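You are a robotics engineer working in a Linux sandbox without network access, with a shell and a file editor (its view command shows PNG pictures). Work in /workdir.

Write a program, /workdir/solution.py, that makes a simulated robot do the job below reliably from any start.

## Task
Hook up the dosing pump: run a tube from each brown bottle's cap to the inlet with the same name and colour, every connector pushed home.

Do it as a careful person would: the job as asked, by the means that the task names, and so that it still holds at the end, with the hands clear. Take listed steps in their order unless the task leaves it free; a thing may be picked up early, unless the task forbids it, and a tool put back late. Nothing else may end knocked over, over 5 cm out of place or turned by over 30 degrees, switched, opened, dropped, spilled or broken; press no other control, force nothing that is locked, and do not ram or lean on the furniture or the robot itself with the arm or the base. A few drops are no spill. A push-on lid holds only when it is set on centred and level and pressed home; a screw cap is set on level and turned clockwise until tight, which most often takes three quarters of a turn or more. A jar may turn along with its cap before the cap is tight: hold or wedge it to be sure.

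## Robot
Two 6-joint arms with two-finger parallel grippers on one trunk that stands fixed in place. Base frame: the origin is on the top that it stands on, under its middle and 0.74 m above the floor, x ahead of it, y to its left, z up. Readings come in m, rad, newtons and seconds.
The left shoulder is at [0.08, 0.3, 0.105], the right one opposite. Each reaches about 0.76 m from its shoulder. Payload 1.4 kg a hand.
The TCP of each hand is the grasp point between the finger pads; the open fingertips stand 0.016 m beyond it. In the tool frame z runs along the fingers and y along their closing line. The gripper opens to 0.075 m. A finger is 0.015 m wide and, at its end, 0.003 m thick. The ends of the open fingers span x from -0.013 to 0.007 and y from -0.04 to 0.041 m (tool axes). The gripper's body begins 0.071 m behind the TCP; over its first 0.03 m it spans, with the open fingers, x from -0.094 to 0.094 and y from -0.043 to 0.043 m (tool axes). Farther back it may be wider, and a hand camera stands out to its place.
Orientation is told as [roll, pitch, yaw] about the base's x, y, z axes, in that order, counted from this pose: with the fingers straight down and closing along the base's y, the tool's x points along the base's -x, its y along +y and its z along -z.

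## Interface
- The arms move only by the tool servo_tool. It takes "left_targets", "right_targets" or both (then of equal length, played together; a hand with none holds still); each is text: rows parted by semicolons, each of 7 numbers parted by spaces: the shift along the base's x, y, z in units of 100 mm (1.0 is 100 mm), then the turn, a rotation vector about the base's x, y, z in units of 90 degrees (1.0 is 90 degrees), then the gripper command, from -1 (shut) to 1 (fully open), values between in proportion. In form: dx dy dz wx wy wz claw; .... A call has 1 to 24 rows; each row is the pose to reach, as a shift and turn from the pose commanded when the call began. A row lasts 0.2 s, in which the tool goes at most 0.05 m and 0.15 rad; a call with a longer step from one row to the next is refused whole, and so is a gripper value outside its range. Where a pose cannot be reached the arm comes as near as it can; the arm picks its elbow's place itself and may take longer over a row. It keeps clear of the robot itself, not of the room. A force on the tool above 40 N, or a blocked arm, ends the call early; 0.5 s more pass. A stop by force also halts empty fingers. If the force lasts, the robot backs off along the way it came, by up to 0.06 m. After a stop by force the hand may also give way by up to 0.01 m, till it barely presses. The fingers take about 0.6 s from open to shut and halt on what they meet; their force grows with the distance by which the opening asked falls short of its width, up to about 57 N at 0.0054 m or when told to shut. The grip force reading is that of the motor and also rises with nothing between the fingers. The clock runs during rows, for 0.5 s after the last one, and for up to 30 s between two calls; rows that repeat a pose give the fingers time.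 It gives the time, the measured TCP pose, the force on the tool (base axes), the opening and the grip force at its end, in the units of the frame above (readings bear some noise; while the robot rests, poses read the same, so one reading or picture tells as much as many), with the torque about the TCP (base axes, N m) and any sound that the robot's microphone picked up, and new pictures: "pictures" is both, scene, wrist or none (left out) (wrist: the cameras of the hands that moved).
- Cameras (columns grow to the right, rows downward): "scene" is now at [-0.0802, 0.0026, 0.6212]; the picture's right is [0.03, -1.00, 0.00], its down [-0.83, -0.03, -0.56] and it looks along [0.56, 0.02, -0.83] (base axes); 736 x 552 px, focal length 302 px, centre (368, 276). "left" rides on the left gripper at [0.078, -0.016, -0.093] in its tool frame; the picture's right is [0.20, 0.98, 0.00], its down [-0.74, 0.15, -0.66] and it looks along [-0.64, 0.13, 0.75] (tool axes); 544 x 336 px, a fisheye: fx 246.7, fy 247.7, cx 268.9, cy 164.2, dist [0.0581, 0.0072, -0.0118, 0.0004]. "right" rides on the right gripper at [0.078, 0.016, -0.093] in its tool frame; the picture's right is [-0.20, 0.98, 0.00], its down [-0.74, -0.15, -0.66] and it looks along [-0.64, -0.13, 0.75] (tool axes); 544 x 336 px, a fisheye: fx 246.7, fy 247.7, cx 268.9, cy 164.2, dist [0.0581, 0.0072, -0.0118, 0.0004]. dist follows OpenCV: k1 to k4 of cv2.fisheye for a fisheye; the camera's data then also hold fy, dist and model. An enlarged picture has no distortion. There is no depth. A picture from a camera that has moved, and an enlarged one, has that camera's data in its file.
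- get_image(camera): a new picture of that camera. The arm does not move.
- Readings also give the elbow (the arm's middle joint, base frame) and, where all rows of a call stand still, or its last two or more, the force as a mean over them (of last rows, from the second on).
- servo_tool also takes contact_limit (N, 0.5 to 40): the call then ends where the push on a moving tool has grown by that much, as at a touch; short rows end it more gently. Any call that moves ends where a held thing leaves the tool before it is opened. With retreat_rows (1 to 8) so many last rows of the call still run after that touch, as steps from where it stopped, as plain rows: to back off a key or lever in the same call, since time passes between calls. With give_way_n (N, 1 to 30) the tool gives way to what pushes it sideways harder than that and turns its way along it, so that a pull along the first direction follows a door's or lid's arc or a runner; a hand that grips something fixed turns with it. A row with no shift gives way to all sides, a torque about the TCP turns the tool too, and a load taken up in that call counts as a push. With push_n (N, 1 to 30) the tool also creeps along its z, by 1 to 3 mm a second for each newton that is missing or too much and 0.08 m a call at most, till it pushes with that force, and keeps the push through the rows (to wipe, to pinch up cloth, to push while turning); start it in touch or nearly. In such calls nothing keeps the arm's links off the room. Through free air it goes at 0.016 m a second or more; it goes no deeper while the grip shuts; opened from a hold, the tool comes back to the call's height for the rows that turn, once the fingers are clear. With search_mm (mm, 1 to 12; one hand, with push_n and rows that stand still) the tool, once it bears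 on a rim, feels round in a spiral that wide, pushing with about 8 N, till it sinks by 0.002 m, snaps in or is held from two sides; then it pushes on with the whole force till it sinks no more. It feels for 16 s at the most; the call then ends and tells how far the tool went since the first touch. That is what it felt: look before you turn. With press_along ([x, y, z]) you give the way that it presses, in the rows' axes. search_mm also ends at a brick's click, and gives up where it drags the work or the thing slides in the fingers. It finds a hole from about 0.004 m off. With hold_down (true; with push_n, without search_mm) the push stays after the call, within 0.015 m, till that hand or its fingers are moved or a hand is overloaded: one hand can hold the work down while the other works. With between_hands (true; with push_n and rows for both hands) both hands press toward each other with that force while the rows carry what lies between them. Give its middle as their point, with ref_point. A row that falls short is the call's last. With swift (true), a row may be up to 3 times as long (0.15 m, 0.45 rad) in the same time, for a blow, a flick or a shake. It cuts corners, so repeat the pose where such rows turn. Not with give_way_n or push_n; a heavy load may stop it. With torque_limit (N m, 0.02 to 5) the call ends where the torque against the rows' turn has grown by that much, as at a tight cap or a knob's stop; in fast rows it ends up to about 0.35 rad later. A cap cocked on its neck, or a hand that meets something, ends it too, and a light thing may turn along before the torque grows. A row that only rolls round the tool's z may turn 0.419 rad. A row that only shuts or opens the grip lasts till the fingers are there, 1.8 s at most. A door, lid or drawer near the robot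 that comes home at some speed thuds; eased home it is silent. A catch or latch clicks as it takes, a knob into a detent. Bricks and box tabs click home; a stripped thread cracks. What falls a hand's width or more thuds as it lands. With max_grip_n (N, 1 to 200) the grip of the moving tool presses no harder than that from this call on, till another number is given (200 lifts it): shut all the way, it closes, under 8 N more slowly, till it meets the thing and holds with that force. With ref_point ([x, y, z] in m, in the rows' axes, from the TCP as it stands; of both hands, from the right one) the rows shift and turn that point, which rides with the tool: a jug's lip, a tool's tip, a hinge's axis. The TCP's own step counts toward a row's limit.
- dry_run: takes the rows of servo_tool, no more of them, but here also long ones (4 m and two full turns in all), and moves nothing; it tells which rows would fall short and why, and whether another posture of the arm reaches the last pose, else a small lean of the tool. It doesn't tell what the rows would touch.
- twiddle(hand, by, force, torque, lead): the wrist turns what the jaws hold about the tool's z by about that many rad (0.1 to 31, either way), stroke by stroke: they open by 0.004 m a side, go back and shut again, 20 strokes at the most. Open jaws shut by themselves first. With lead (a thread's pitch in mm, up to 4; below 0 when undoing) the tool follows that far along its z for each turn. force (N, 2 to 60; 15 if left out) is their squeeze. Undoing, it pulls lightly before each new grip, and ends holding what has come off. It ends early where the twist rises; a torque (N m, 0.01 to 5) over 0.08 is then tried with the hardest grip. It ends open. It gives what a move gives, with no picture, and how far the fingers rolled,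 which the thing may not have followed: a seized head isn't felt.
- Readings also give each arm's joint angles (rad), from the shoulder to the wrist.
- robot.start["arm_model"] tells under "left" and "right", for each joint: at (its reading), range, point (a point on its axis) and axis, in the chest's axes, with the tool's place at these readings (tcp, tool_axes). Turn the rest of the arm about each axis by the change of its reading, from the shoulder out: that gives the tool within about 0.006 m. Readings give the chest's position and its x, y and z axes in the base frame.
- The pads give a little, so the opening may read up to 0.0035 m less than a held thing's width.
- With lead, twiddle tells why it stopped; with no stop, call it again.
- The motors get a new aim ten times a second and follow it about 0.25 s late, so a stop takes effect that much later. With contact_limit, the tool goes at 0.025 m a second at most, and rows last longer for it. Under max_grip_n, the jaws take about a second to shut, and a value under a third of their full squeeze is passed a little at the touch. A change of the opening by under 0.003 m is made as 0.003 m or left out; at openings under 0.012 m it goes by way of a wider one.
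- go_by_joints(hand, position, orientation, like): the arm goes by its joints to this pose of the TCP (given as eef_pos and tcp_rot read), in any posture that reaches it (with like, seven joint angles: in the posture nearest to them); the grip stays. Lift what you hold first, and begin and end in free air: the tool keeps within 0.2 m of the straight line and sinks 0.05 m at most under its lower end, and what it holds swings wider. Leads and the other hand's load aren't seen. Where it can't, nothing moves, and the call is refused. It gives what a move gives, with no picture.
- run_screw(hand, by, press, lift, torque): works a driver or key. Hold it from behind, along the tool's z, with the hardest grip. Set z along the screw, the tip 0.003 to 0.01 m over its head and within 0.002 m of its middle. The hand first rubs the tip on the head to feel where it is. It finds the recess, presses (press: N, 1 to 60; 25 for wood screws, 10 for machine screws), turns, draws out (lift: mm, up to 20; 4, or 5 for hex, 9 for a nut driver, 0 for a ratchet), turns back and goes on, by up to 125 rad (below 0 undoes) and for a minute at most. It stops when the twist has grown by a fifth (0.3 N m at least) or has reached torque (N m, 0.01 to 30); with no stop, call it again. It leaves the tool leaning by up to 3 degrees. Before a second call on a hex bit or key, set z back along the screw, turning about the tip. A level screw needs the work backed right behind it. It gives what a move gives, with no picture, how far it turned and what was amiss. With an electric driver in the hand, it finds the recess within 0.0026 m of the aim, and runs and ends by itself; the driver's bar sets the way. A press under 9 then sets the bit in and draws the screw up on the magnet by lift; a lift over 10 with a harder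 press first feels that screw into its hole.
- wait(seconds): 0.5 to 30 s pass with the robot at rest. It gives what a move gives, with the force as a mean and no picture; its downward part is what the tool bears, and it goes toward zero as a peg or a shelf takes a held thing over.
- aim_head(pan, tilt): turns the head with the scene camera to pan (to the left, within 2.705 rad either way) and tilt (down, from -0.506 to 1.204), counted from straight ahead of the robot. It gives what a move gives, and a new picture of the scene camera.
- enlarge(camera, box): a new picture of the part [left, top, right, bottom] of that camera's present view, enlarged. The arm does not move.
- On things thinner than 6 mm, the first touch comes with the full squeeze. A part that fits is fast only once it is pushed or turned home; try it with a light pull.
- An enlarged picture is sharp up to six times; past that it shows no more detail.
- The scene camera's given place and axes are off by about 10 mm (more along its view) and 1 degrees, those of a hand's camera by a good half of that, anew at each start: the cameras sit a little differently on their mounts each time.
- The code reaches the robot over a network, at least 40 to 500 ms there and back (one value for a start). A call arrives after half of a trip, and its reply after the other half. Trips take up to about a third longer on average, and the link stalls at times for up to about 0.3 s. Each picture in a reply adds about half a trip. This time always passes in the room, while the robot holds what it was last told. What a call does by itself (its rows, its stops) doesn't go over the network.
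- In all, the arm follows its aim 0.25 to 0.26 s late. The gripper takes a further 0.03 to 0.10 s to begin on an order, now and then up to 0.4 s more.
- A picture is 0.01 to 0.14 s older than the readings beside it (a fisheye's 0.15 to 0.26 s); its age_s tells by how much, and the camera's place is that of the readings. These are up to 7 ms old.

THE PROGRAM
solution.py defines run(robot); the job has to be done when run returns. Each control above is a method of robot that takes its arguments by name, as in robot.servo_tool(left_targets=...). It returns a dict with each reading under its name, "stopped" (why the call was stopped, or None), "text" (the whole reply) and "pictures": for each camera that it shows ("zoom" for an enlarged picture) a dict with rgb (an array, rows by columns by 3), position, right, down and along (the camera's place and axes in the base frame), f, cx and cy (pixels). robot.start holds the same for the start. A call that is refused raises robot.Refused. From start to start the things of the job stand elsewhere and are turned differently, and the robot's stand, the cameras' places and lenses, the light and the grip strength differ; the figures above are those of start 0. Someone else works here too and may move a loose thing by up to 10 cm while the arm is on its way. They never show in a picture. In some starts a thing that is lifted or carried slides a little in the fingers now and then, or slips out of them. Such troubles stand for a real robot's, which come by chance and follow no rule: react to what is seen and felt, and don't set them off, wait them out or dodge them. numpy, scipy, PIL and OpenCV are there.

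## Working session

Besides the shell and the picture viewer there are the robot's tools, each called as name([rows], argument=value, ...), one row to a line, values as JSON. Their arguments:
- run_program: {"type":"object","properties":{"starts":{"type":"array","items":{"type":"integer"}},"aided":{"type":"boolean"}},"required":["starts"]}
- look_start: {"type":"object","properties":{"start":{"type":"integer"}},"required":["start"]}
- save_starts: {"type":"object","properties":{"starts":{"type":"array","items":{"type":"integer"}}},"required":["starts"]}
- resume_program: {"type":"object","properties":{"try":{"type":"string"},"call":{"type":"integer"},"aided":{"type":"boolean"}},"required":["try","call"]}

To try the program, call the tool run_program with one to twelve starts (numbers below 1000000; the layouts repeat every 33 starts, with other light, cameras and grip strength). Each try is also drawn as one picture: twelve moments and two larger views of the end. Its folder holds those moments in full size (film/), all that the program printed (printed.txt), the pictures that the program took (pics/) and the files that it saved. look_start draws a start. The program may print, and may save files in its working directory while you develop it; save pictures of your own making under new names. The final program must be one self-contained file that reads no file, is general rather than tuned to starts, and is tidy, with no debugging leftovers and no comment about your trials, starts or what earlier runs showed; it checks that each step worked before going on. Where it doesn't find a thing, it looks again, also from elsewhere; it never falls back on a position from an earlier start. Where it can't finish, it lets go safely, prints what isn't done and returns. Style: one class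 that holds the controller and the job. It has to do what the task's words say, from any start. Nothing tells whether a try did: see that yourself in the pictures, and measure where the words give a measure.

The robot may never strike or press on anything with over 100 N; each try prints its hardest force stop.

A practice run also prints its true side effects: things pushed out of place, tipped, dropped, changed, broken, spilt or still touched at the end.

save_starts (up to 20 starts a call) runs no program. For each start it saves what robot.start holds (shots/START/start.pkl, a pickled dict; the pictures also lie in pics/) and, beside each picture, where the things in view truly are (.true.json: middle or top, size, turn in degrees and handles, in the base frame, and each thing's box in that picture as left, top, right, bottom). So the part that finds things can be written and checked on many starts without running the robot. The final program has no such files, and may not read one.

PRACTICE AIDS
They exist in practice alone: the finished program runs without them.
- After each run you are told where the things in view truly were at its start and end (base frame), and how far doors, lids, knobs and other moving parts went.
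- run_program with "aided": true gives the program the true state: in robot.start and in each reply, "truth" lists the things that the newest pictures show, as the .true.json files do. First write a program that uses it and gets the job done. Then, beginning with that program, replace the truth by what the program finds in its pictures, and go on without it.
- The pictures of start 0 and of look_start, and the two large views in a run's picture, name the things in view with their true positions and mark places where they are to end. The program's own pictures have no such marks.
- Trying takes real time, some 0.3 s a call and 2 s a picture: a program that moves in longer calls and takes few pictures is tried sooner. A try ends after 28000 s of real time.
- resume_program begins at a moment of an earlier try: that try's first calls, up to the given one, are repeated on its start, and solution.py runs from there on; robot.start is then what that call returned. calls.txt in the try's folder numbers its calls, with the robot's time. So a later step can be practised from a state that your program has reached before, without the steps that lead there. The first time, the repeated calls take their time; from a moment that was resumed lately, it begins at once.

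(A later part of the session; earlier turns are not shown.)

run_program(starts=[188,189,190,191,192,193,194,195,196,197])

```text
start 188: the program ran to its end; ended at 1447 s after 895 calls; force stops 0; side effects: none; picture: runs/082_start188/film.png
truly, at the start (base frame, m): feed tube middle [0.263, -0.021, 0.003]; tube connector middle [0.296, -0.266, 0.006], turned 6.0 degrees; feed tube middle [0.369, -0.038, 0.003]; tube connector middle [0.418, -0.28, 0.006], turned 11.0 degrees; tube connector middle [0.307, 0.2, 0.006], turned -161.0 degrees; feed tube middle [0.327, 0.065, 0.003]; tube connector middle [0.311, -0.181, 0.006], turned -4.0 degrees; tube connector middle [0.342, 0.312, 0.006], turned 177.0 degrees; feed tube middle [0.258, 0.086, 0.004]; tube connector middle [0.256, -0.161, 0.006], turned 0.0 degrees; tube connector middle [0.262, 0.333, 0.006], turned -178.0 degrees; catch bottle middle [0.3, -0.383, 0.046], turned 90.0 degrees; catch bottle middle [0.3, -0.467, 0.046], turned 90.0 degrees; marine feed bottle middle [0.175, 0.295, 0.055], turned 90.0 degrees; violet feed bottle middle [0.175, 0.215, 0.055], turned 90.0 degrees; black divider middle [0.395, 0.525, 0.03], turned 90.0 degrees
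truly, at the end (base frame, m): feed tube middle [0.244, 0.111, 0.126]; tube connector middle [0.143, 0.021, 0.086], turned -78.0 degrees; tube connector middle [0.176, 0.215, 0.113], turned -99.0 degrees; feed tube middle [0.245, 0.214, 0.144]; tube connector middle [0.139, 0.121, 0.086], turned -58.0 degrees; tube connector middle [0.176, 0.295, 0.113], turned -69.0 degrees; feed tube middle [0.235, -0.058, 0.143]; tube connector middle [0.176, -0.195, 0.113], turned -48.0 degrees; tube connector middle [0.141, 0.071, 0.086], turned -49.0 degrees; feed tube middle [0.248, -0.063, 0.124]; tube connector middle [0.175, -0.116, 0.113], turned -79.0 degrees; tube connector middle [0.144, -0.029, 0.086], turned -57.0 degrees; scent card middle [0.275, 0.525, 0.033], turned 90.0 degrees; yellow divider middle [0.305, 0.525, 0.03], turned 90.0 degrees; yellow divider middle [0.335, 0.525, 0.03], turned 90.0 degrees; black divider middle [0.365, 0.525, 0.03], turned 90.0 degrees
the left hand has lost its connector
all tubes are hooked up

start 189: the program ran to its end; ended at 1641 s after 908 calls; force stops 0; side effects: none; picture: runs/082_start189/film.png
truly, at the start (base frame, m): feed tube middle [0.391, 0.098, 0.003]; tube connector middle [0.403, -0.149, 0.006], turned 3.0 degrees; tube connector middle [0.38, 0.345, 0.006], turned -177.0 degrees; feed tube middle [0.366, -0.034, 0.003]; tube connector middle [0.382, -0.281, 0.006], turned 4.0 degrees; tube connector middle [0.347, 0.213, 0.006], turned -176.0 degrees; feed tube middle [0.347, 0.053, 0.003]; tube connector middle [0.362, -0.194, 0.006], turned 5.0 degrees; tube connector middle [0.333, 0.299, 0.006], turned -177.0 degrees; feed tube middle [0.239, -0.034, 0.003]; tube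 connector middle [0.215, -0.279, 0.006], turned -7.0 degrees; tube connector middle [0.262, 0.212, 0.006], turned 174.0 degrees; catch bottle middle [0.3, -0.383, 0.046], turned 90.0 degrees; catch bottle middle [0.3, -0.467, 0.046], turned 90.0 degrees; marine feed bottle middle [0.175, 0.295, 0.055], turned 90.0 degrees; violet feed bottle middle [0.175, 0.215, 0.055], turned 90.0 degrees
truly, at the end (base frame, m): feed tube middle [0.248, -0.043, 0.111]; tube connector middle [0.175, -0.195, 0.113], turned -46.0 degrees; tube connector middle [0.175, 0.075, 0.086], turned -36.0 degrees; feed tube middle [0.256, 0.114, 0.111]; tube connector middle [0.175, 0.025, 0.087], turned -90.0 degrees; tube connector middle [0.176, 0.215, 0.113], turned -84.0 degrees; feed tube middle [0.253, -0.086, 0.102]; tube connector middle [0.176, -0.115, 0.113], turned -76.0 degrees; tube connector middle [0.175, -0.025, 0.086], turned -54.0 degrees; feed tube middle [0.261, 0.214, 0.148]; tube connector middle [0.175, 0.125, 0.086], turned -56.0 degrees; tube connector middle [0.175, 0.295, 0.113], turned -64.0 degrees; scent card middle [0.275, 0.525, 0.033], turned 90.0 degrees; catch bottle middle [0.3, -0.467, 0.046], turned 90.0 degrees; yellow divider middle [0.305, 0.525, 0.03], turned 90.0 degrees; yellow divider middle [0.335, 0.525, 0.03], turned 90.0 degrees
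the right hand did not get hold of one barrel
all tubes are hooked up

start 190: the program ran to its end; ended at 1141 s after 872 calls; force stops 0; side effects: none; picture: runs/082_start190/film.png
truly, at the start (base frame, m): feed tube middle [0.403, 0.054, 0.003]; tube connector middle [0.396, -0.193, 0.006], turned -2.0 degrees; tube connector middle [0.411, 0.301, 0.006], turned 178.0 degrees; feed tube middle [0.287, -0.006, 0.003]; tube connector middle [0.339, -0.247, 0.006], turned 14.0 degrees; tube connector middle [0.243, 0.237, 0.006], turned -169.0 degrees; feed tube middle [0.291, -0.025, 0.004]; tube connector middle [0.269, -0.271, 0.006], turned -4.0 degrees; tube connector middle [0.306, 0.222, 0.006], turned 179.0 degrees; feed tube middle [0.272, 0.069, 0.004]; tube connector middle [0.263, -0.178, 0.006], turned -1.0 degrees; tube connector middle [0.291, 0.315, 0.006], turned 177.0 degrees; catch bottle middle [0.3, -0.383, 0.046], turned 90.0 degrees; catch bottle middle [0.3, -0.467, 0.046], turned 90.0 degrees; marine feed bottle middle [0.175, 0.295, 0.055], turned 90.0 degrees; violet feed bottle middle [0.175, 0.215, 0.055], turned 90.0 degrees
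truly, at the end (base frame, m): feed tube middle [0.257, 0.211, 0.151]; tube connector middle [0.165, 0.122, 0.087], turned -57.0 degrees; tube connector middle [0.176, 0.295, 0.113], turned -66.0 degrees; feed tube middle [0.238, -0.044, 0.167]; tube connector middle [0.176, -0.195, 0.113], turned -39.0 degrees; tube connector middle [0.167, 0.073, 0.086], turned -57.0 degrees; feed tube middle [0.258, -0.081, 0.122]; tube connector middle [0.175, -0.115, 0.113], turned -79.0 degrees; tube connector middle [0.171, -0.027, 0.086], turned -66.0 degrees; feed tube middle [0.253, 0.097, 0.135]; tube connector middle [0.169, 0.022, 0.087], turned -86.0 degrees; tube connector middle [0.176, 0.215, 0.113], turned -86.0 degrees; scent card middle [0.275, 0.525, 0.033], turned 90.0 degrees; yellow divider middle [0.305, 0.525, 0.03], turned 90.0 degrees; yellow divider middle [0.335, 0.525, 0.03], turned 90.0 degrees; black divider middle [0.365, 0.525, 0.03], turned 90.0 degrees
all tubes are hooked up

start 191: the program ran to its end; ended at 1297 s after 853 calls; force stops 0; side effects: none; picture: runs/082_start191/film.png
truly, at the start (base frame, m): feed tube middle [0.367, -0.023, 0.003]; tube connector middle [0.326, -0.266, 0.006], turned -10.0 degrees; tube connector middle [0.41, 0.221, 0.006], turned 170.0 degrees; feed tube middle [0.249, -0.022, 0.003]; tube connector middle [0.266, -0.268, 0.006], turned 5.0 degrees; tube connector middle [0.232, 0.225, 0.006], turned -176.0 degrees; feed tube middle [0.331, 0.093, 0.003]; tube connector middle [0.3, -0.152, 0.006], turned -2.0 degrees; tube connector middle [0.368, 0.337, 0.006], turned 171.0 degrees; feed tube middle [0.268, 0.038, 0.003]; tube connector middle [0.302, -0.207, 0.006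], turned 17.0 degrees; tube connector middle [0.258, 0.284, 0.006], turned -179.0 degrees; catch bottle middle [0.3, -0.383, 0.046], turned 90.0 degrees; catch bottle middle [0.3, -0.467, 0.046], turned 90.0 degrees; marine feed bottle middle [0.175, 0.295, 0.055], turned 90.0 degrees; violet feed bottle middle [0.175, 0.215, 0.055], turned 90.0 degrees
truly, at the end (base frame, m): feed tube middle [0.262, 0.127, 0.112]; tube connector middle [0.189, 0.027, 0.086], turned -83.0 degrees; tube connector middle [0.175, 0.215, 0.113], turned -85.0 degrees; feed tube middle [0.259, -0.058, 0.096]; tube connector middle [0.175, -0.115, 0.113], turned -72.0 degrees; tube connector middle [0.191, -0.023, 0.086], turned -46.0 degrees; feed tube middle [0.253, -0.049, 0.156]; tube connector middle [0.176, -0.195, 0.113], turned -43.0 degrees; tube connector middle [0.187, 0.077, 0.086], turned -37.0 degrees; feed tube middle [0.268, 0.208, 0.135]; tube connector middle [0.185, 0.127, 0.086], turned -63.0 degrees; tube connector middle [0.176, 0.295, 0.113], turned -66.0 degrees; scent card middle [0.275, 0.525, 0.033], turned 90.0 degrees; yellow divider middle [0.305, 0.525, 0.03], turned 90.0 degrees; catch bottle middle [0.3, -0.467, 0.046], turned 90.0 degrees; yellow divider middle [0.335, 0.525, 0.03], turned 90.0 degrees
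another tube lies on this one
all tubes are hooked up

start 192: the program ran to its end; ended at 1366 s after 821 calls; force stops 0; side effects: none; picture: runs/082_start192/film.png
truly, at the start (base frame, m): feed tube middle [0.47, 0.096, 0.003]; tube connector middle [0.471, -0.151, 0.006], turned 0.0 degrees; tube connector middle [0.471, 0.343, 0.006], turned -180.0 degrees; feed tube middle [0.418, -0.024, 0.003]; tube connector middle [0.432, -0.271, 0.006], turned 3.0 degrees; tube connector middle [0.405, 0.222, 0.006], turned -177.0 degrees; feed tube middle [0.391, 0.091, 0.003]; tube connector middle [0.412, -0.155, 0.006], turned 5.0 degrees; tube connector middle [0.37, 0.337, 0.006], turned -175.0 degrees; feed tube middle [0.322, 0.004, 0.003]; tube connector middle [0.316, -0.243, 0.006], turned -1.0 degrees; tube connector middle [0.326, 0.251, 0.006], turned 179.0 degrees; catch bottle middle [0.35, -0.383, 0.046], turned 90.0 degrees; marine feed bottle middle [0.225, 0.295, 0.055], turned 90.0 degrees; catch bottle middle [0.35, -0.467, 0.046], turned 90.0 degrees; violet feed bottle middle [0.225, 0.215, 0.055], turned 90.0 degrees
truly, at the end (base frame, m): feed tube middle [0.309, 0.215, 0.143]; tube connector middle [0.217, 0.126, 0.087], turned -59.0 degrees; tube connector middle [0.226, 0.295, 0.113], turned -66.0 degrees; feed tube middle [0.284, -0.036, 0.169]; tube connector middle [0.226, -0.195, 0.113], turned -40.0 degrees; tube connector middle [0.22, 0.077, 0.086], turned -28.0 degrees; feed tube middle [0.307, 0.113, 0.129]; tube connector middle [0.224, 0.027, 0.086], turned -89.0 degrees; tube connector middle [0.226, 0.215, 0.113], turned -37.0 degrees; feed tube middle [0.314, -0.079, 0.135]; tube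 connector middle [0.226, -0.115, 0.113], turned -70.0 degrees; tube connector middle [0.228, -0.022, 0.086], turned -46.0 degrees; scent card middle [0.325, 0.525, 0.033], turned 90.0 degrees; yellow divider middle [0.355, 0.525, 0.03], turned 90.0 degrees; square post middle [0.188, -0.445, 0.091], turned 90.0 degrees; yellow divider middle [0.385, 0.525, 0.03], turned 90.0 degrees
all tubes are hooked up

start 193: the program ran to its end; ended at 1238 s after 817 calls; force stops 0; side effects: none; picture: runs/082_start193/film.png
truly, at the start (base frame, m): feed tube middle [0.39, -0.022, 0.003]; tube connector middle [0.415, -0.268, 0.006], turned 6.0 degrees; tube connector middle [0.371, 0.224, 0.006], turned -177.0 degrees; feed tube middle [0.296, -0.012, 0.003]; tube connector middle [0.305, -0.258, 0.006], turned 0.0 degrees; tube connector middle [0.268, 0.233, 0.006], turned -170.0 degrees; feed tube middle [0.248, 0.096, 0.003]; tube connector middle [0.239, -0.151, 0.006], turned -2.0 degrees; tube connector middle [0.257, 0.343, 0.006], turned 178.0 degrees; feed tube middle [0.277, 0.006, 0.004]; tube connector middle [0.253, -0.238, 0.006], turned 5.0 degrees; tube connector middle [0.352, 0.238, 0.006], turned 155.0 degrees; catch bottle middle [0.3, -0.383, 0.046], turned 90.0 degrees; catch bottle middle [0.3, -0.467, 0.046], turned 90.0 degrees; marine feed bottle middle [0.175, 0.295, 0.055], turned 90.0 degrees; violet feed bottle middle [0.175, 0.215, 0.055], turned 90.0 degrees
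truly, at the end (base frame, m): feed tube middle [0.237, -0.039, 0.165]; tube connector middle [0.175, -0.195, 0.113], turned -38.0 degrees; tube connector middle [0.169, 0.074, 0.086], turned -37.0 degrees; feed tube middle [0.254, 0.11, 0.124]; tube connector middle [0.165, 0.024, 0.086], turned -79.0 degrees; tube connector middle [0.175, 0.215, 0.113], turned -96.0 degrees; feed tube middle [0.255, -0.082, 0.14]; tube connector middle [0.176, -0.116, 0.113], turned -78.0 degrees; tube connector middle [0.162, -0.026, 0.086], turned -56.0 degrees; feed tube middle [0.259, 0.202, 0.147]; tube connector middle [0.172, 0.123, 0.086], turned -57.0 degrees; tube connector middle [0.176, 0.295, 0.113], turned -66.0 degrees; scent card middle [0.275, 0.525, 0.033], turned 90.0 degrees; yellow divider middle [0.305, 0.525, 0.03], turned 90.0 degrees; yellow divider middle [0.335, 0.525, 0.03], turned 90.0 degrees; catch bottle middle [0.3, -0.467, 0.046], turned 90.0 degrees
all tubes are hooked up

start 194: the program ran to its end; ended at 1490 s after 849 calls; force stops 0; side effects: none; picture: runs/082_start194/film.png
truly, at the start (base frame, m): feed tube middle [0.423, 0.02, 0.003]; tube connector middle [0.423, -0.227, 0.006], turned 0.0 degrees; tube connector middle [0.424, 0.267, 0.006], turned 180.0 degrees; feed tube middle [0.338, 0.001, 0.003]; tube connector middle [0.339, -0.246, 0.006], turned -4.0 degrees; tube connector middle [0.328, 0.248, 0.006], turned -176.0 degrees; feed tube middle [0.338, 0.078, 0.004]; tube connector middle [0.299, -0.163, 0.006], turned -15.0 degrees; tube connector middle [0.371, 0.321, 0.006], turned 167.0 degrees; feed tube middle [0.298, 0.064, 0.003]; tube connector middle [0.273, -0.181, 0.006],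 turned -6.0 degrees; tube connector middle [0.318, 0.31, 0.006], turned 175.0 degrees; catch bottle middle [0.3, -0.383, 0.046], turned 90.0 degrees; catch bottle middle [0.3, -0.467, 0.046], turned 90.0 degrees; marine feed bottle middle [0.175, 0.295, 0.055], turned 90.0 degrees; violet feed bottle middle [0.175, 0.215, 0.055], turned 90.0 degrees
truly, at the end (base frame, m): feed tube middle [0.251, 0.21, 0.147]; tube connector middle [0.149, 0.123, 0.086], turned -56.0 degrees; tube connector middle [0.176, 0.295, 0.113], turned -69.0 degrees; feed tube middle [0.232, -0.047, 0.151]; tube connector middle [0.175, -0.195, 0.113], turned 64.0 degrees; tube connector middle [0.15, 0.073, 0.087], turned -140.0 degrees; feed tube middle [0.245, 0.107, 0.125]; tube connector middle [0.151, 0.023, 0.086], turned 15.0 degrees; tube connector middle [0.176, 0.215, 0.113], turned -158.0 degrees; feed tube middle [0.25, -0.067, 0.127]; tube connector middle [0.176, -0.115, 0.113], turned -66.0 degrees; tube connector middle [0.152, -0.026, 0.087], turned -58.0 degrees; scent card middle [0.275, 0.525, 0.033], turned 90.0 degrees; yellow divider middle [0.305, 0.525, 0.03], turned 90.0 degrees; yellow divider middle [0.335, 0.525, 0.03], turned 90.0 degrees; black divider middle [0.365, 0.525, 0.03], turned 90.0 degrees
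another tube lies on this one
all tubes are hooked up

start 195: the program ran to its end; ended at 1438 s after 813 calls; force stops 0; side effects: none; picture: runs/082_start195/film.png
truly, at the start (base frame, m): feed tube middle [0.381, -0.011, 0.003]; tube connector middle [0.389, -0.256, 0.006], turned 5.0 degrees; tube connector middle [0.379, 0.235, 0.006], turned -175.0 degrees; feed tube middle [0.37, 0.102, 0.004]; tube connector middle [0.429, -0.137, 0.006], turned 18.0 degrees; tube connector middle [0.342, 0.347, 0.006], turned -178.0 degrees; feed tube middle [0.289, -0.03, 0.004]; tube connector middle [0.326, -0.273, 0.006], turned 7.0 degrees; tube connector middle [0.24, 0.212, 0.006], turned -170.0 degrees; feed tube middle [0.279, 0.069, 0.003]; tube connector middle [0.28, 0.315, 0.006], turned -176.0 degrees; catch bottle middle [0.3, -0.383, 0.046], turned 90.0 degrees; catch bottle middle [0.3, -0.467, 0.046], turned 90.0 degrees; marine feed bottle middle [0.175, 0.295, 0.055], turned 90.0 degrees; black divider middle [0.395, 0.525, 0.03], turned 90.0 degrees; violet feed bottle middle [0.175, 0.215, 0.055], turned 90.0 degrees
truly, at the end (base frame, m): feed tube middle [0.25, 0.218, 0.151]; tube connector middle [0.15, 0.127, 0.087], turned -57.0 degrees; tube connector middle [0.176, 0.295, 0.113], turned -66.0 degrees; feed tube middle [0.234, -0.044, 0.16]; tube connector middle [0.176, -0.195, 0.113], turned -39.0 degrees; tube connector middle [0.151, 0.077, 0.086], turned -46.0 degrees; feed tube middle [0.245, 0.102, 0.129]; tube connector middle [0.151, 0.027, 0.086], turned -79.0 degrees; tube connector middle [0.176, 0.215, 0.113], turned -75.0 degrees; feed tube middle [0.251, -0.076, 0.128]; tube connector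 middle [0.175, -0.115, 0.113], turned -70.0 degrees; tube connector middle [0.152, -0.023, 0.086], turned -55.0 degrees; scent card middle [0.275, 0.525, 0.033], turned 90.0 degrees; yellow divider middle [0.305, 0.525, 0.03], turned 90.0 degrees; yellow divider middle [0.335, 0.525, 0.03], turned 90.0 degrees; black divider middle [0.365, 0.525, 0.03], turned 90.0 degrees
all tubes are hooked up

start 196: the program ran to its end; ended at 1087 s after 803 calls; force stops 0; side effects: none; picture: runs/082_start196/film.png
truly, at the start (base frame, m): feed tube middle [0.402, 0.001, 0.003]; tube connector middle [0.42, -0.245, 0.006], turned 4.0 degrees; tube connector middle [0.385, 0.248, 0.006], turned -176.0 degrees; feed tube middle [0.376, 0.055, 0.003]; tube connector middle [0.4, -0.191, 0.006], turned 5.0 degrees; tube connector middle [0.353, 0.301, 0.006], turned -175.0 degrees; feed tube middle [0.339, 0.083, 0.003]; tube connector middle [0.362, -0.163, 0.006], turned 5.0 degrees; tube connector middle [0.316, 0.329, 0.006], turned -175.0 degrees; feed tube middle [0.264, -0.012, 0.003]; tube connector middle [0.238, -0.258, 0.006], turned -6.0 degrees; tube connector middle [0.289, 0.234, 0.006], turned 174.0 degrees; catch bottle middle [0.3, -0.383, 0.046], turned 90.0 degrees; catch bottle middle [0.3, -0.467, 0.046], turned 90.0 degrees; marine feed bottle middle [0.175, 0.295, 0.055], turned 90.0 degrees; violet feed bottle middle [0.175, 0.215, 0.055], turned 90.0 degrees
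truly, at the end (base frame, m): feed tube middle [0.226, -0.047, 0.16]; tube connector middle [0.176, -0.195, 0.113], turned -37.0 degrees; tube connector middle [0.134, 0.071, 0.086], turned -67.0 degrees; feed tube middle [0.237, 0.212, 0.162]; tube connector middle [0.131, 0.121, 0.086], turned -56.0 degrees; tube connector middle [0.176, 0.295, 0.113], turned -67.0 degrees; feed tube middle [0.237, 0.094, 0.142]; tube connector middle [0.138, 0.021, 0.086], turned -77.0 degrees; tube connector middle [0.176, 0.215, 0.113], turned -77.0 degrees; feed tube middle [0.245, -0.074, 0.12]; tube connector middle [0.176, -0.115, 0.113], turned -67.0 degrees; tube connector middle [0.141, -0.028, 0.086], turned -66.0 degrees; scent card middle [0.275, 0.525, 0.033], turned 90.0 degrees; yellow divider middle [0.305, 0.525, 0.03], turned 90.0 degrees; catch bottle middle [0.3, -0.467, 0.046], turned 90.0 degrees; yellow divider middle [0.335, 0.525, 0.03], turned 90.0 degrees
another tube lies on this one
all tubes are hooked up

start 197: the program ran to its end; ended at 1228 s after 814 calls; force stops 0; side effects: none; picture: runs/082_start197/film.png
truly, at the start (base frame, m): feed tube middle [0.306, -0.033, 0.003]; tube connector middle [0.244, -0.27, 0.006], turned -10.0 degrees; tube connector middle [0.372, 0.203, 0.006], turned 170.0 degrees; feed tube middle [0.309, -0.026, 0.004]; tube connector middle [0.36, -0.268, 0.006], turned 11.0 degrees; tube connector middle [0.25, 0.214, 0.006], turned -167.0 degrees; feed tube middle [0.334, 0.037, 0.004]; tube connector middle [0.336, -0.206, 0.006], turned -9.0 degrees; tube connector middle [0.334, 0.28, 0.006], turned 168.0 degrees; feed tube middle [0.248, 0.048, 0.003]; tube connector middle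 [0.247, -0.199, 0.006], turned -4.0 degrees; tube connector middle [0.24, 0.294, 0.006], turned -178.0 degrees; catch bottle middle [0.3, -0.383, 0.046], turned 90.0 degrees; catch bottle middle [0.3, -0.467, 0.046], turned 90.0 degrees; marine feed bottle middle [0.175, 0.295, 0.055], turned 90.0 degrees; violet feed bottle middle [0.175, 0.215, 0.055], turned 90.0 degrees
truly, at the end (base frame, m): feed tube middle [0.254, -0.062, 0.107]; tube connector middle [0.175, -0.115, 0.113], turned -79.0 degrees; tube connector middle [0.175, -0.025, 0.086], turned -66.0 degrees; feed tube middle [0.26, 0.114, 0.126]; tube connector middle [0.175, 0.025, 0.086], turned -77.0 degrees; tube connector middle [0.175, 0.215, 0.113], turned -86.0 degrees; feed tube middle [0.262, 0.203, 0.142]; tube connector middle [0.175, 0.125, 0.086], turned -59.0 degrees; tube connector middle [0.176, 0.295, 0.113], turned -66.0 degrees; feed tube middle [0.251, -0.056, 0.148]; tube connector middle [0.176, -0.195, 0.113], turned -39.0 degrees; tube connector middle [0.175, 0.075, 0.086], turned -66.0 degrees; scent card middle [0.275, 0.525, 0.033], turned 90.0 degrees; yellow divider middle [0.305, 0.525, 0.03], turned 90.0 degrees; catch bottle middle [0.3, -0.467, 0.046], turned 90.0 degrees; yellow divider middle [0.335, 0.525, 0.03], turned 90.0 degrees
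all tubes are hooked up
```

View /workdir/runs/082_start188/film.png

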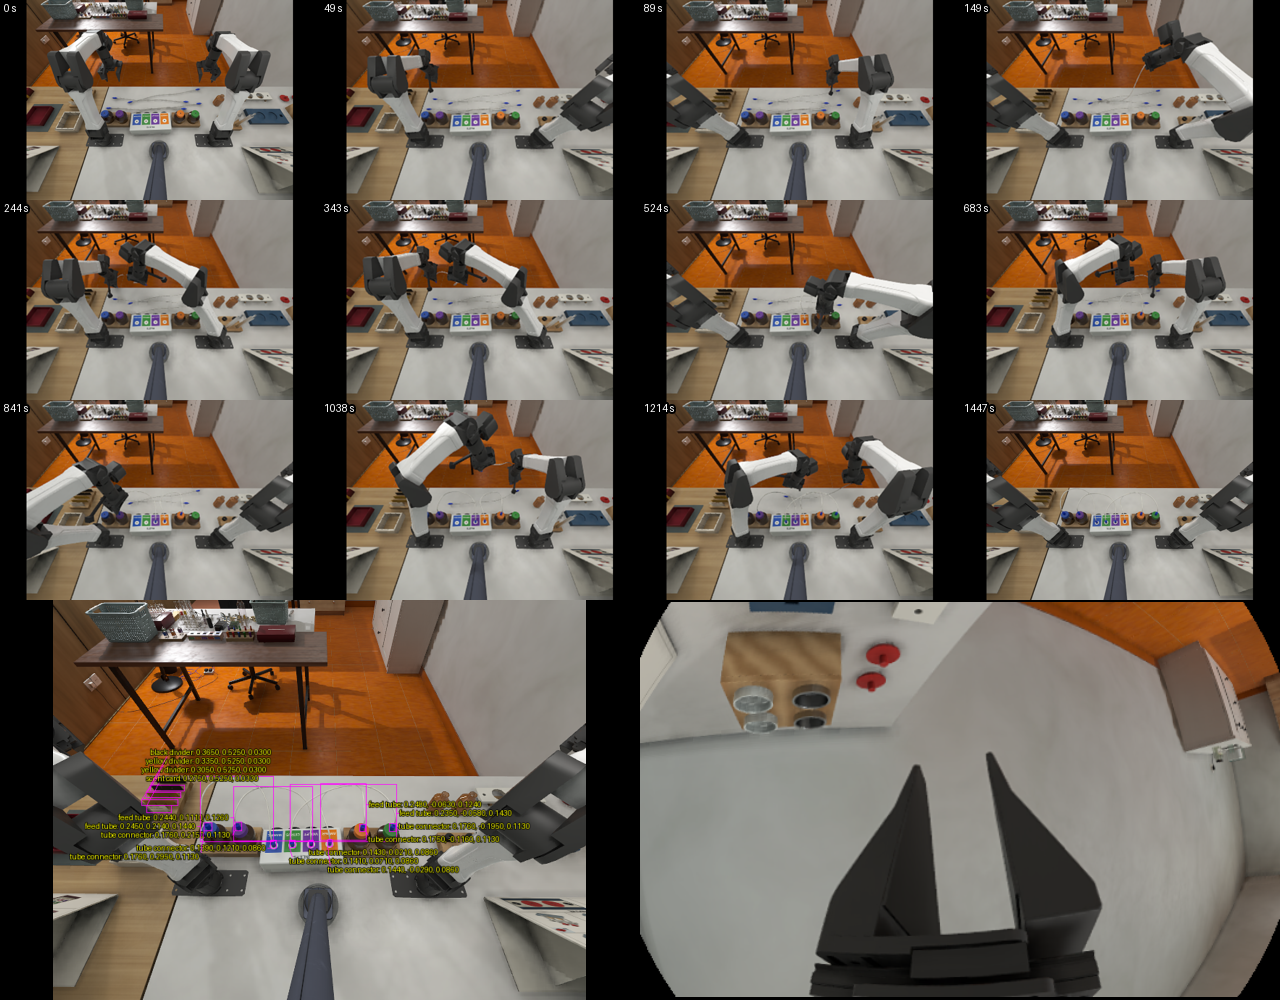

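```bash
cd /workdir && cmp solution.py runs/082_start197/solution.py && cmp solution.py runs/080_start165/solution.py && echo same && python3 - <<'E'
import ast,re
s=open('solution.py').read()
t=ast.parse(s)
names=[n.id for a in t.body if isinstance(a,ast.Assign) for x in a.targets for n in ast.walk(x) if isinstance(n,ast.Name)]
print('unused constants',[n for n in names if len(re.findall(r'\b'+n+r'\b',s))<2])
cls=[c for c in t.body if isinstance(c,ast.ClassDef)]
print([c.name for c in cls],[f.name for f in t.body if isinstance(f,ast.FunctionDef)])
print('unused methods',[f.name for f in cls[0].body if isinstance(f,ast.FunctionDef) and f.name!='__init__' and len(re.findall(r'\.'+f.name+r'\b',s))<1])
E
grep -niE 'trial|earlier|start [0-9]|debug|todo' solution.py; n=$(grep -n -- '-- plugging' solution.py | head -1 | cut -d: -f1); grep -n -- '# -----' solution.py
```

```text
same
unused constants []
['PumpHookup'] ['run']
unused methods []
109:    # ---------------------------------------------------------------- geometry
184:    # ---------------------------------------------------------------- moving
346:    # ---------------------------------------------------------------- pictures
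425:    # ---------------------------------------------------------------- seeing connectors
534:    # ---------------------------------------------------------------- seeing sockets
614:    # ---------------------------------------------------------------- seeing the hand
677:    # ---------------------------------------------------------------- surveying
877:    # ---------------------------------------------------------------- taking a tube
1094:    # ---------------------------------------------------------------- swinging a connector round
1170:    # ---------------------------------------------------------------- plugging in
1371:    # ---------------------------------------------------------------- the job
```

```bash
cd /workdir && cat src/7_plug.py | tail -n 150 && cat src/8_job.py
```

```text
        tip = self.where(hand, self.held[hand]["tip"])
        return tip + self.turn(np.cross(seen[1], UP)) @ (seen[0] - tip), seen[1]

    def align(self, hand, socket, azimuth):
        """Finds the hole from ever nearer; a touch just beyond it tells how far the spigot reaches."""
        held, hole, normal = self.held[hand], socket["place"] + self.bias[hand], UP
        beyond = -0.008 * self.heading(azimuth)
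        for height in (0.08, 0.105, 0.045) if socket["kind"] == "inlet" else (0.045, 0.035):
            self.settle(hand, hole + height * UP, self.plug_axes(hand, azimuth, UP), held["tip"], 0.008)
            if self.inspect(hand):
                break
        if held["angle"] > self.wanted_angle(hand, socket) + 0.12:
            held["swung"] = False
            return None
        for offset, span in ((0.045 * UP, 0.055), (0.018 * UP, 0.028), (0.008 * UP + beyond, 0.025)):
            R = self.plug_axes(hand, azimuth, normal)
            self.settle(hand, hole + offset, R, held["tip"], offset[2] / 8)
            seen = self.locate(hand, socket, hole, span)
            if not seen:
                return None
            hole, normal = seen[0], self.unit(normal + seen[1] * 3)
        seen = self.bear_down(hand, hole - 0.01 * UP + beyond, R, held["tip"]) and self.sight(hand, socket, hole, 0.025)
        if not seen:
            return None
        lens = self.mount[hand]["place"] + self.lens[hand]
        eye, tip = self.where(hand, lens), self.where(hand, held["tip"])
        held["tip"] = lens + (held["tip"] - lens) * ((seen[0] - eye) @ normal) / ((tip - eye) @ normal)
        return seen[0], self.plug_axes(hand, azimuth, normal)

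    def set_on(self, hand, spot, R):
        """Lowers the spigot into the mouth of a hole, making up for how the arm drifts; tells whether it is there."""
        tip, drift = self.held[hand]["tip"], np.zeros(3)
        for _ in range(6):
            self.settle(hand, spot - drift + 0.003 * UP, R, tip, 0.0005)
            misses = []
            for place in (spot - drift - 0.002 * UP, spot - 0.0025 * UP, spot - 0.003 * UP):
                self.go({hand: [self.reach(hand, place, R, tip)]}, pace=0.5, rest=1)
                misses.append((self.where(hand, tip) - spot) * FLAT)
                if np.linalg.norm(misses[-1]) < 0.0009:
                    return True
                if self.force(hand)[2] > 3:
                    break
            drift = np.clip(drift + 0.6 * misses[0], -0.003, 0.003)
            self.shift(hand, 0.005 * UP)
        return False

    def push_home(self, hand, R, depth=0.0):
        """Pushes with growing force, rocking a connector that jams, and eases off; tells whether it has gone in."""
        tip, q = self.held[hand]["tip"], self.joints(hand)
        aim, rim = q + self.yielding(hand, q, tip, -self.force(hand)), self.where(hand, tip) + depth * UP
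        pushes = [(force, R) for force in (6, 11, 15, 18, 21, 24, 27)]
        pushes += [(24, self.turn(0.08 * way) @ R) for way in np.repeat([AHEAD, -AHEAD, LEFT, -LEFT], 2, 0)]
        self.sounds = ""
        for force, axes in pushes + [(30, R), (33, R)]:
            aim = self.press(hand, aim, axes, force)
            moved = self.where(hand, tip) - rim
            if "snap" in self.sounds:
                aim = self.press(hand, aim, axes, min(force + 5, 28))
                break
            if (force == 6 and np.linalg.norm(moved[:2]) > 0.005) or (force == 18 and moved[2] > -0.0035):
                break
        axes = self.pose(hand)[1]
        for _ in range(7):
            if self.force(hand)[2] > 3.5:
                aim = self.press(hand, aim, axes, max(self.force(hand)[2] - 8, 1))
        stuck = "snap" not in self.sounds and (rim - self.where(hand, tip))[2] > 0.005
        if stuck:
            self.say("a connector has gone in without a snap and may not be home")
        return stuck or "snap" in self.sounds

    def insert(self, hand, socket, hole, R):
        """Sets the spigot on the hole and pushes it home; where it meets the rim, it tries again."""
        tip, rim = self.held[hand]["tip"], self.where(hand, self.held[hand]["tip"])[2]
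        for _ in range(2):
            self.shift(hand, (rim + 0.01 - self.where(hand, tip)[2]) * UP)
            self.settle(hand, hole * FLAT + (rim + 0.006) * UP, R, tip)
            seen = self.locate(hand, socket, hole, 0.025)
            if not seen:
                return False
            hole = seen[0]
            if self.set_on(hand, hole * FLAT + rim * UP, R) and self.push_home(hand, R):
                return True
        return False

    def withdraw(self, hand, way):
        """Draws an empty hand back from a plugged connector and out of its tube's loop."""
        self.shift(hand, 0.025 * UP, pace=0.4)
        self.go({hand: way}, pace=0.7)
        self.rise([hand], CLEAR_HEIGHT)

    def plug(self, hand, socket):
        """Plugs the held connector into a socket, from above the tubes that are there, and draws the hand back."""
        held, inlet, side = self.held[hand], socket["kind"] == "inlet", SIDE[hand]
        if inlet:
            self.follow_pump()
            outset, camera_side = [0.15, 0.0, 0.2], -AHEAD
            way_in, way_out = ([0.15, 0.0, 0.16], [0.02, 0.0, 0.16], [0.0, 0.0, 0.08]), ()
        else:
            outset, camera_side = [0.06, -0.02 * side, 0.085], self.heading(np.pi - 0.8 * side)
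            way_in, way_out = ([0.015, 0.0, 0.055],), ([0.02, 0.0, 0.07], [0.08, -0.03 * side, 0.08])
        place = socket["place"] + self.bias[hand]
        self.rise([hand], place[2] + outset[2])
        outset = self.upright(hand, place + outset, camera_side)
        self.travel(hand, outset)
        azimuth = self.plug_azimuth(hand, socket)
        if azimuth is None:
            held["proper"] = False
            return
        socket["tried"].append(azimuth)
        R = self.plug_axes(hand, azimuth, UP)
        way_in = [self.reach(hand, place + step, R, held["tip"]) for step in way_in]
        way_out = [self.reach(hand, place + step, R, held["tip"]) for step in way_out]
        self.go({hand: way_in}, pace=0.7)
        try:
            aligned = self.align(hand, socket, azimuth)
            if aligned and self.insert(hand, socket, *aligned):
                p, R = self.pose(hand)
                socket.update(plugged=True, loosened=False, visit=(hand, held, [outset, *way_in], way_out,
                                                                   p - socket["place"], R))
                self.held[hand] = None
                self.grip(hand, 0.03)
            elif len(socket["tried"]) % 3 == 0:
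                held["proper"] = False
        finally:
            if self.held[hand]:
                self.shift(hand, 0.025 * UP, pace=0.4)
                self.go({hand: way_in[::-1]}, pace=0.7)
            else:
                self.withdraw(hand, way_out)

    def reseat(self, socket):
        """Takes hold of a loosened connector as it was plugged in, and pushes it home again."""
        hand, held, way_in, way_out, offset, R = socket["visit"]
        socket["loosened"], self.opening[hand] = False, 0.03
        self.rise([hand], CLEAR_HEIGHT)
        self.travel(hand, way_in[0])
        self.go({hand: way_in[1:]}, pace=0.7)
        try:
            for height in (0.02, 0.002):
                self.settle(hand, socket["place"] + offset + height * UP, R)
            self.grip(hand, 0.0)
            if not self.has_barrel(hand):
                raise InterruptedError("a loosened connector could not be gripped and may not be home")
            self.held[hand] = held
            self.push_home(hand, R, 0.007)
        finally:
            self.held[hand] = None
            self.grip(hand, 0.03)
            self.withdraw(hand, way_out)

    # ---------------------------------------------------------------- the job

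    def missed(self, connector):
        """How often an end has been tried in vain at this place."""
        return sum(np.linalg.norm(c["middle"] - connector["middle"]) < 0.02 for c in self.misses)

    def urgency(self, connector):
        """How soon an end should be taken.

        It should be in plain view and clear of the other tubes and of the plugged loops. A tube that is seen to lie on
        another or has been moved goes first; of the rest, those near the bottles do, before loops hang there.
        """
        place = connector["middle"]
        on_top, moved = self.nearest(self.on_top, place)[1] < 0.025, self.nearest(self.undisturbed, place)[1] > 0.03
        return (0.03 * min(connector["fit"], 0.8) + 1.5 * min(self.elbow_room(connector), FINGER_ROOM + 0.002)
                + 0.4 * min(self.loop_gap(place), 0.1) + 0.05 * on_top + 0.025 * moved - 0.12 * place[0]
                - 0.02 * self.missed(connector))

    def look_for(self, choose, least=1):
        """Chooses among the connectors that the head sees; if it sees too few, the hands look for more."""
        self.survey()
        choice = choose() if len(self.lying) >= least else None
        if choice is None:
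            self.search()
            choice = choose()
        if choice is None:
            raise RuntimeError("no end of the tube is within reach")
        return choice

    def take_first_end(self):
        """Takes an end of a free tube, once an end of each is in sight."""
        def choose():
            options = [(grasp["score"] + self.urgency(c), hand, c, grasp["proper"])
                       for c in self.lying if self.missed(c) < 6
                       for hand in HANDS if (c["middle"][1] - self.middle) * SIDE[hand] > -0.08
                       for grasp in [self.best_grasp(hand, c) or self.best_grasp(hand, c, False)] if grasp]
            return max(options, key=lambda option: option[0])[1:] if options else None

        ends = sum(not socket["plugged"] for socket in self.sockets)
        hand, connector, proper = self.look_for(choose, ends - 1)
        if self.pick(hand, connector, proper) and ends > 2 and self.postponed < 4:
            self.try_lifting(hand)

    def take_second_end(self, hand):
        """Takes the other end of the tube that the other hand holds; after a few misses it starts afresh."""
        holder = self.held[OTHER[hand]]
        holder["tries"] += 1
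        connector = holder["tries"] < 5 and self.find_other_end(OTHER[hand])
        if not connector:
            holder["proper"] = False
        elif self.pick(hand, connector):
            self.held[hand]["proper"] = False
            if self.share_a_tube():
                self.held[hand]["proper"], holder["tries"], self.spare = True, 0, list(self.lying)
            else:
                self.say("the hands do not hold the same tube")

    def take_loose_end(self, hand):
        """Takes up again the end that has left this hand while the other end is plugged in."""
        def choose():
            loose = [c for c in self.lying if self.nearest(self.spare, c["middle"])[1] > 0.01]
            connector = self.nearest(loose, self.lost_at[hand])[0]
            return connector if connector and self.best_grasp(hand, connector, False) else None

        self.pick(hand, self.look_for(choose), False)

    def step(self, cap, inlet):
        """Does the next thing that this pair of sockets needs, going by what the hands hold; the inlet comes first."""
        cap_hand = "left" if cap["place"][1] > inlet["place"][1] else "right"
        ends = {cap_hand: inlet} if cap["plugged"] else {OTHER[cap_hand]: inlet, cap_hand: cap}
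        open_ends = [hand for hand, socket in ends.items() if not socket["plugged"]]
        empty = [hand for hand in open_ends if not self.held[hand]]
        awry = [hand for hand in open_ends if self.held[hand] and not self.held[hand]["proper"]]
        unready = [hand for hand in open_ends if self.held[hand] and not self.held[hand]["swung"]]
        if len(empty) == 2:
            self.take_first_end()
        elif awry:
            self.put_down(awry[0])
        elif empty and len(open_ends) == 2:
            self.take_second_end(empty[0])
        elif empty:
            self.take_loose_end(empty[0])
        elif unready:
            self.ready_connector(unready[0], ends[unready[0]])
        else:
            self.plug(open_ends[0], ends[open_ends[0]])

    def review(self):
        """Looks where the pump stands and what is still in; a pull that frees one end of a tube loosens the other."""
        self.park(HANDS)
        self.follow_pump()
        for socket in self.open_sockets():
            if socket["plugged"]:
                self.say("a connector has been pulled out")
                socket["plugged"], socket["mate"]["loosened"] = False, True
        for socket in self.sockets:
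            if socket["plugged"] and socket["loosened"]:
                self.reseat(socket)
                self.park(HANDS)

    def prepare(self):
        self.park(HANDS)
        self.find_sockets()
        self.map_bench()
        self.survey()
        self.undisturbed = list(self.lying)
        for hand in HANDS:
            self.calibrate_lens(hand)
            self.calibrate_reach(hand)
            self.find_edge(hand)
            self.park([hand])
        self.pairs.sort(key=lambda pair: (abs(pair[0]["place"][1] - self.middle) > 0.205, pair[0]["place"][1]))

    def work(self):
        """Hooks up one pair after the other; a pair with one end plugged in goes first."""
        for _ in range(100):
            try:
                if not any(self.held.values()):
                    self.review()
                undone = [(cap, inlet) for cap, inlet in self.pairs if not (cap["plugged"] and inlet["plugged"])]
                if not undone:
                    return
                self.step(*max(undone, key=lambda pair: any(socket["plugged"] for socket in pair)))
            except InterruptedError as mishap:
                self.say(str(mishap))
        raise RuntimeError("too many attempts have failed")

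    def finish(self):
        for hand in HANDS:
            try:
                self.put_down(hand)
                self.park([hand])
            except (InterruptedError, RuntimeError, self.robot.Refused) as trouble:
                self.say(f"the {hand} hand could not be put away: {trouble}")
        missing = sum(not (cap["plugged"] and inlet["plugged"]) for cap, inlet in self.pairs) if self.pairs else 4
        self.say(f"not done: {missing} of the four tubes are not hooked up" if missing else "all tubes are hooked up")

    def run(self):
        try:
            self.prepare()
            self.work()
        except (InterruptedError, RuntimeError, self.robot.Refused) as trouble:
            self.say(f"giving up: {trouble}")
        self.finish()


def run(robot):
    PumpHookup(robot).run()
```

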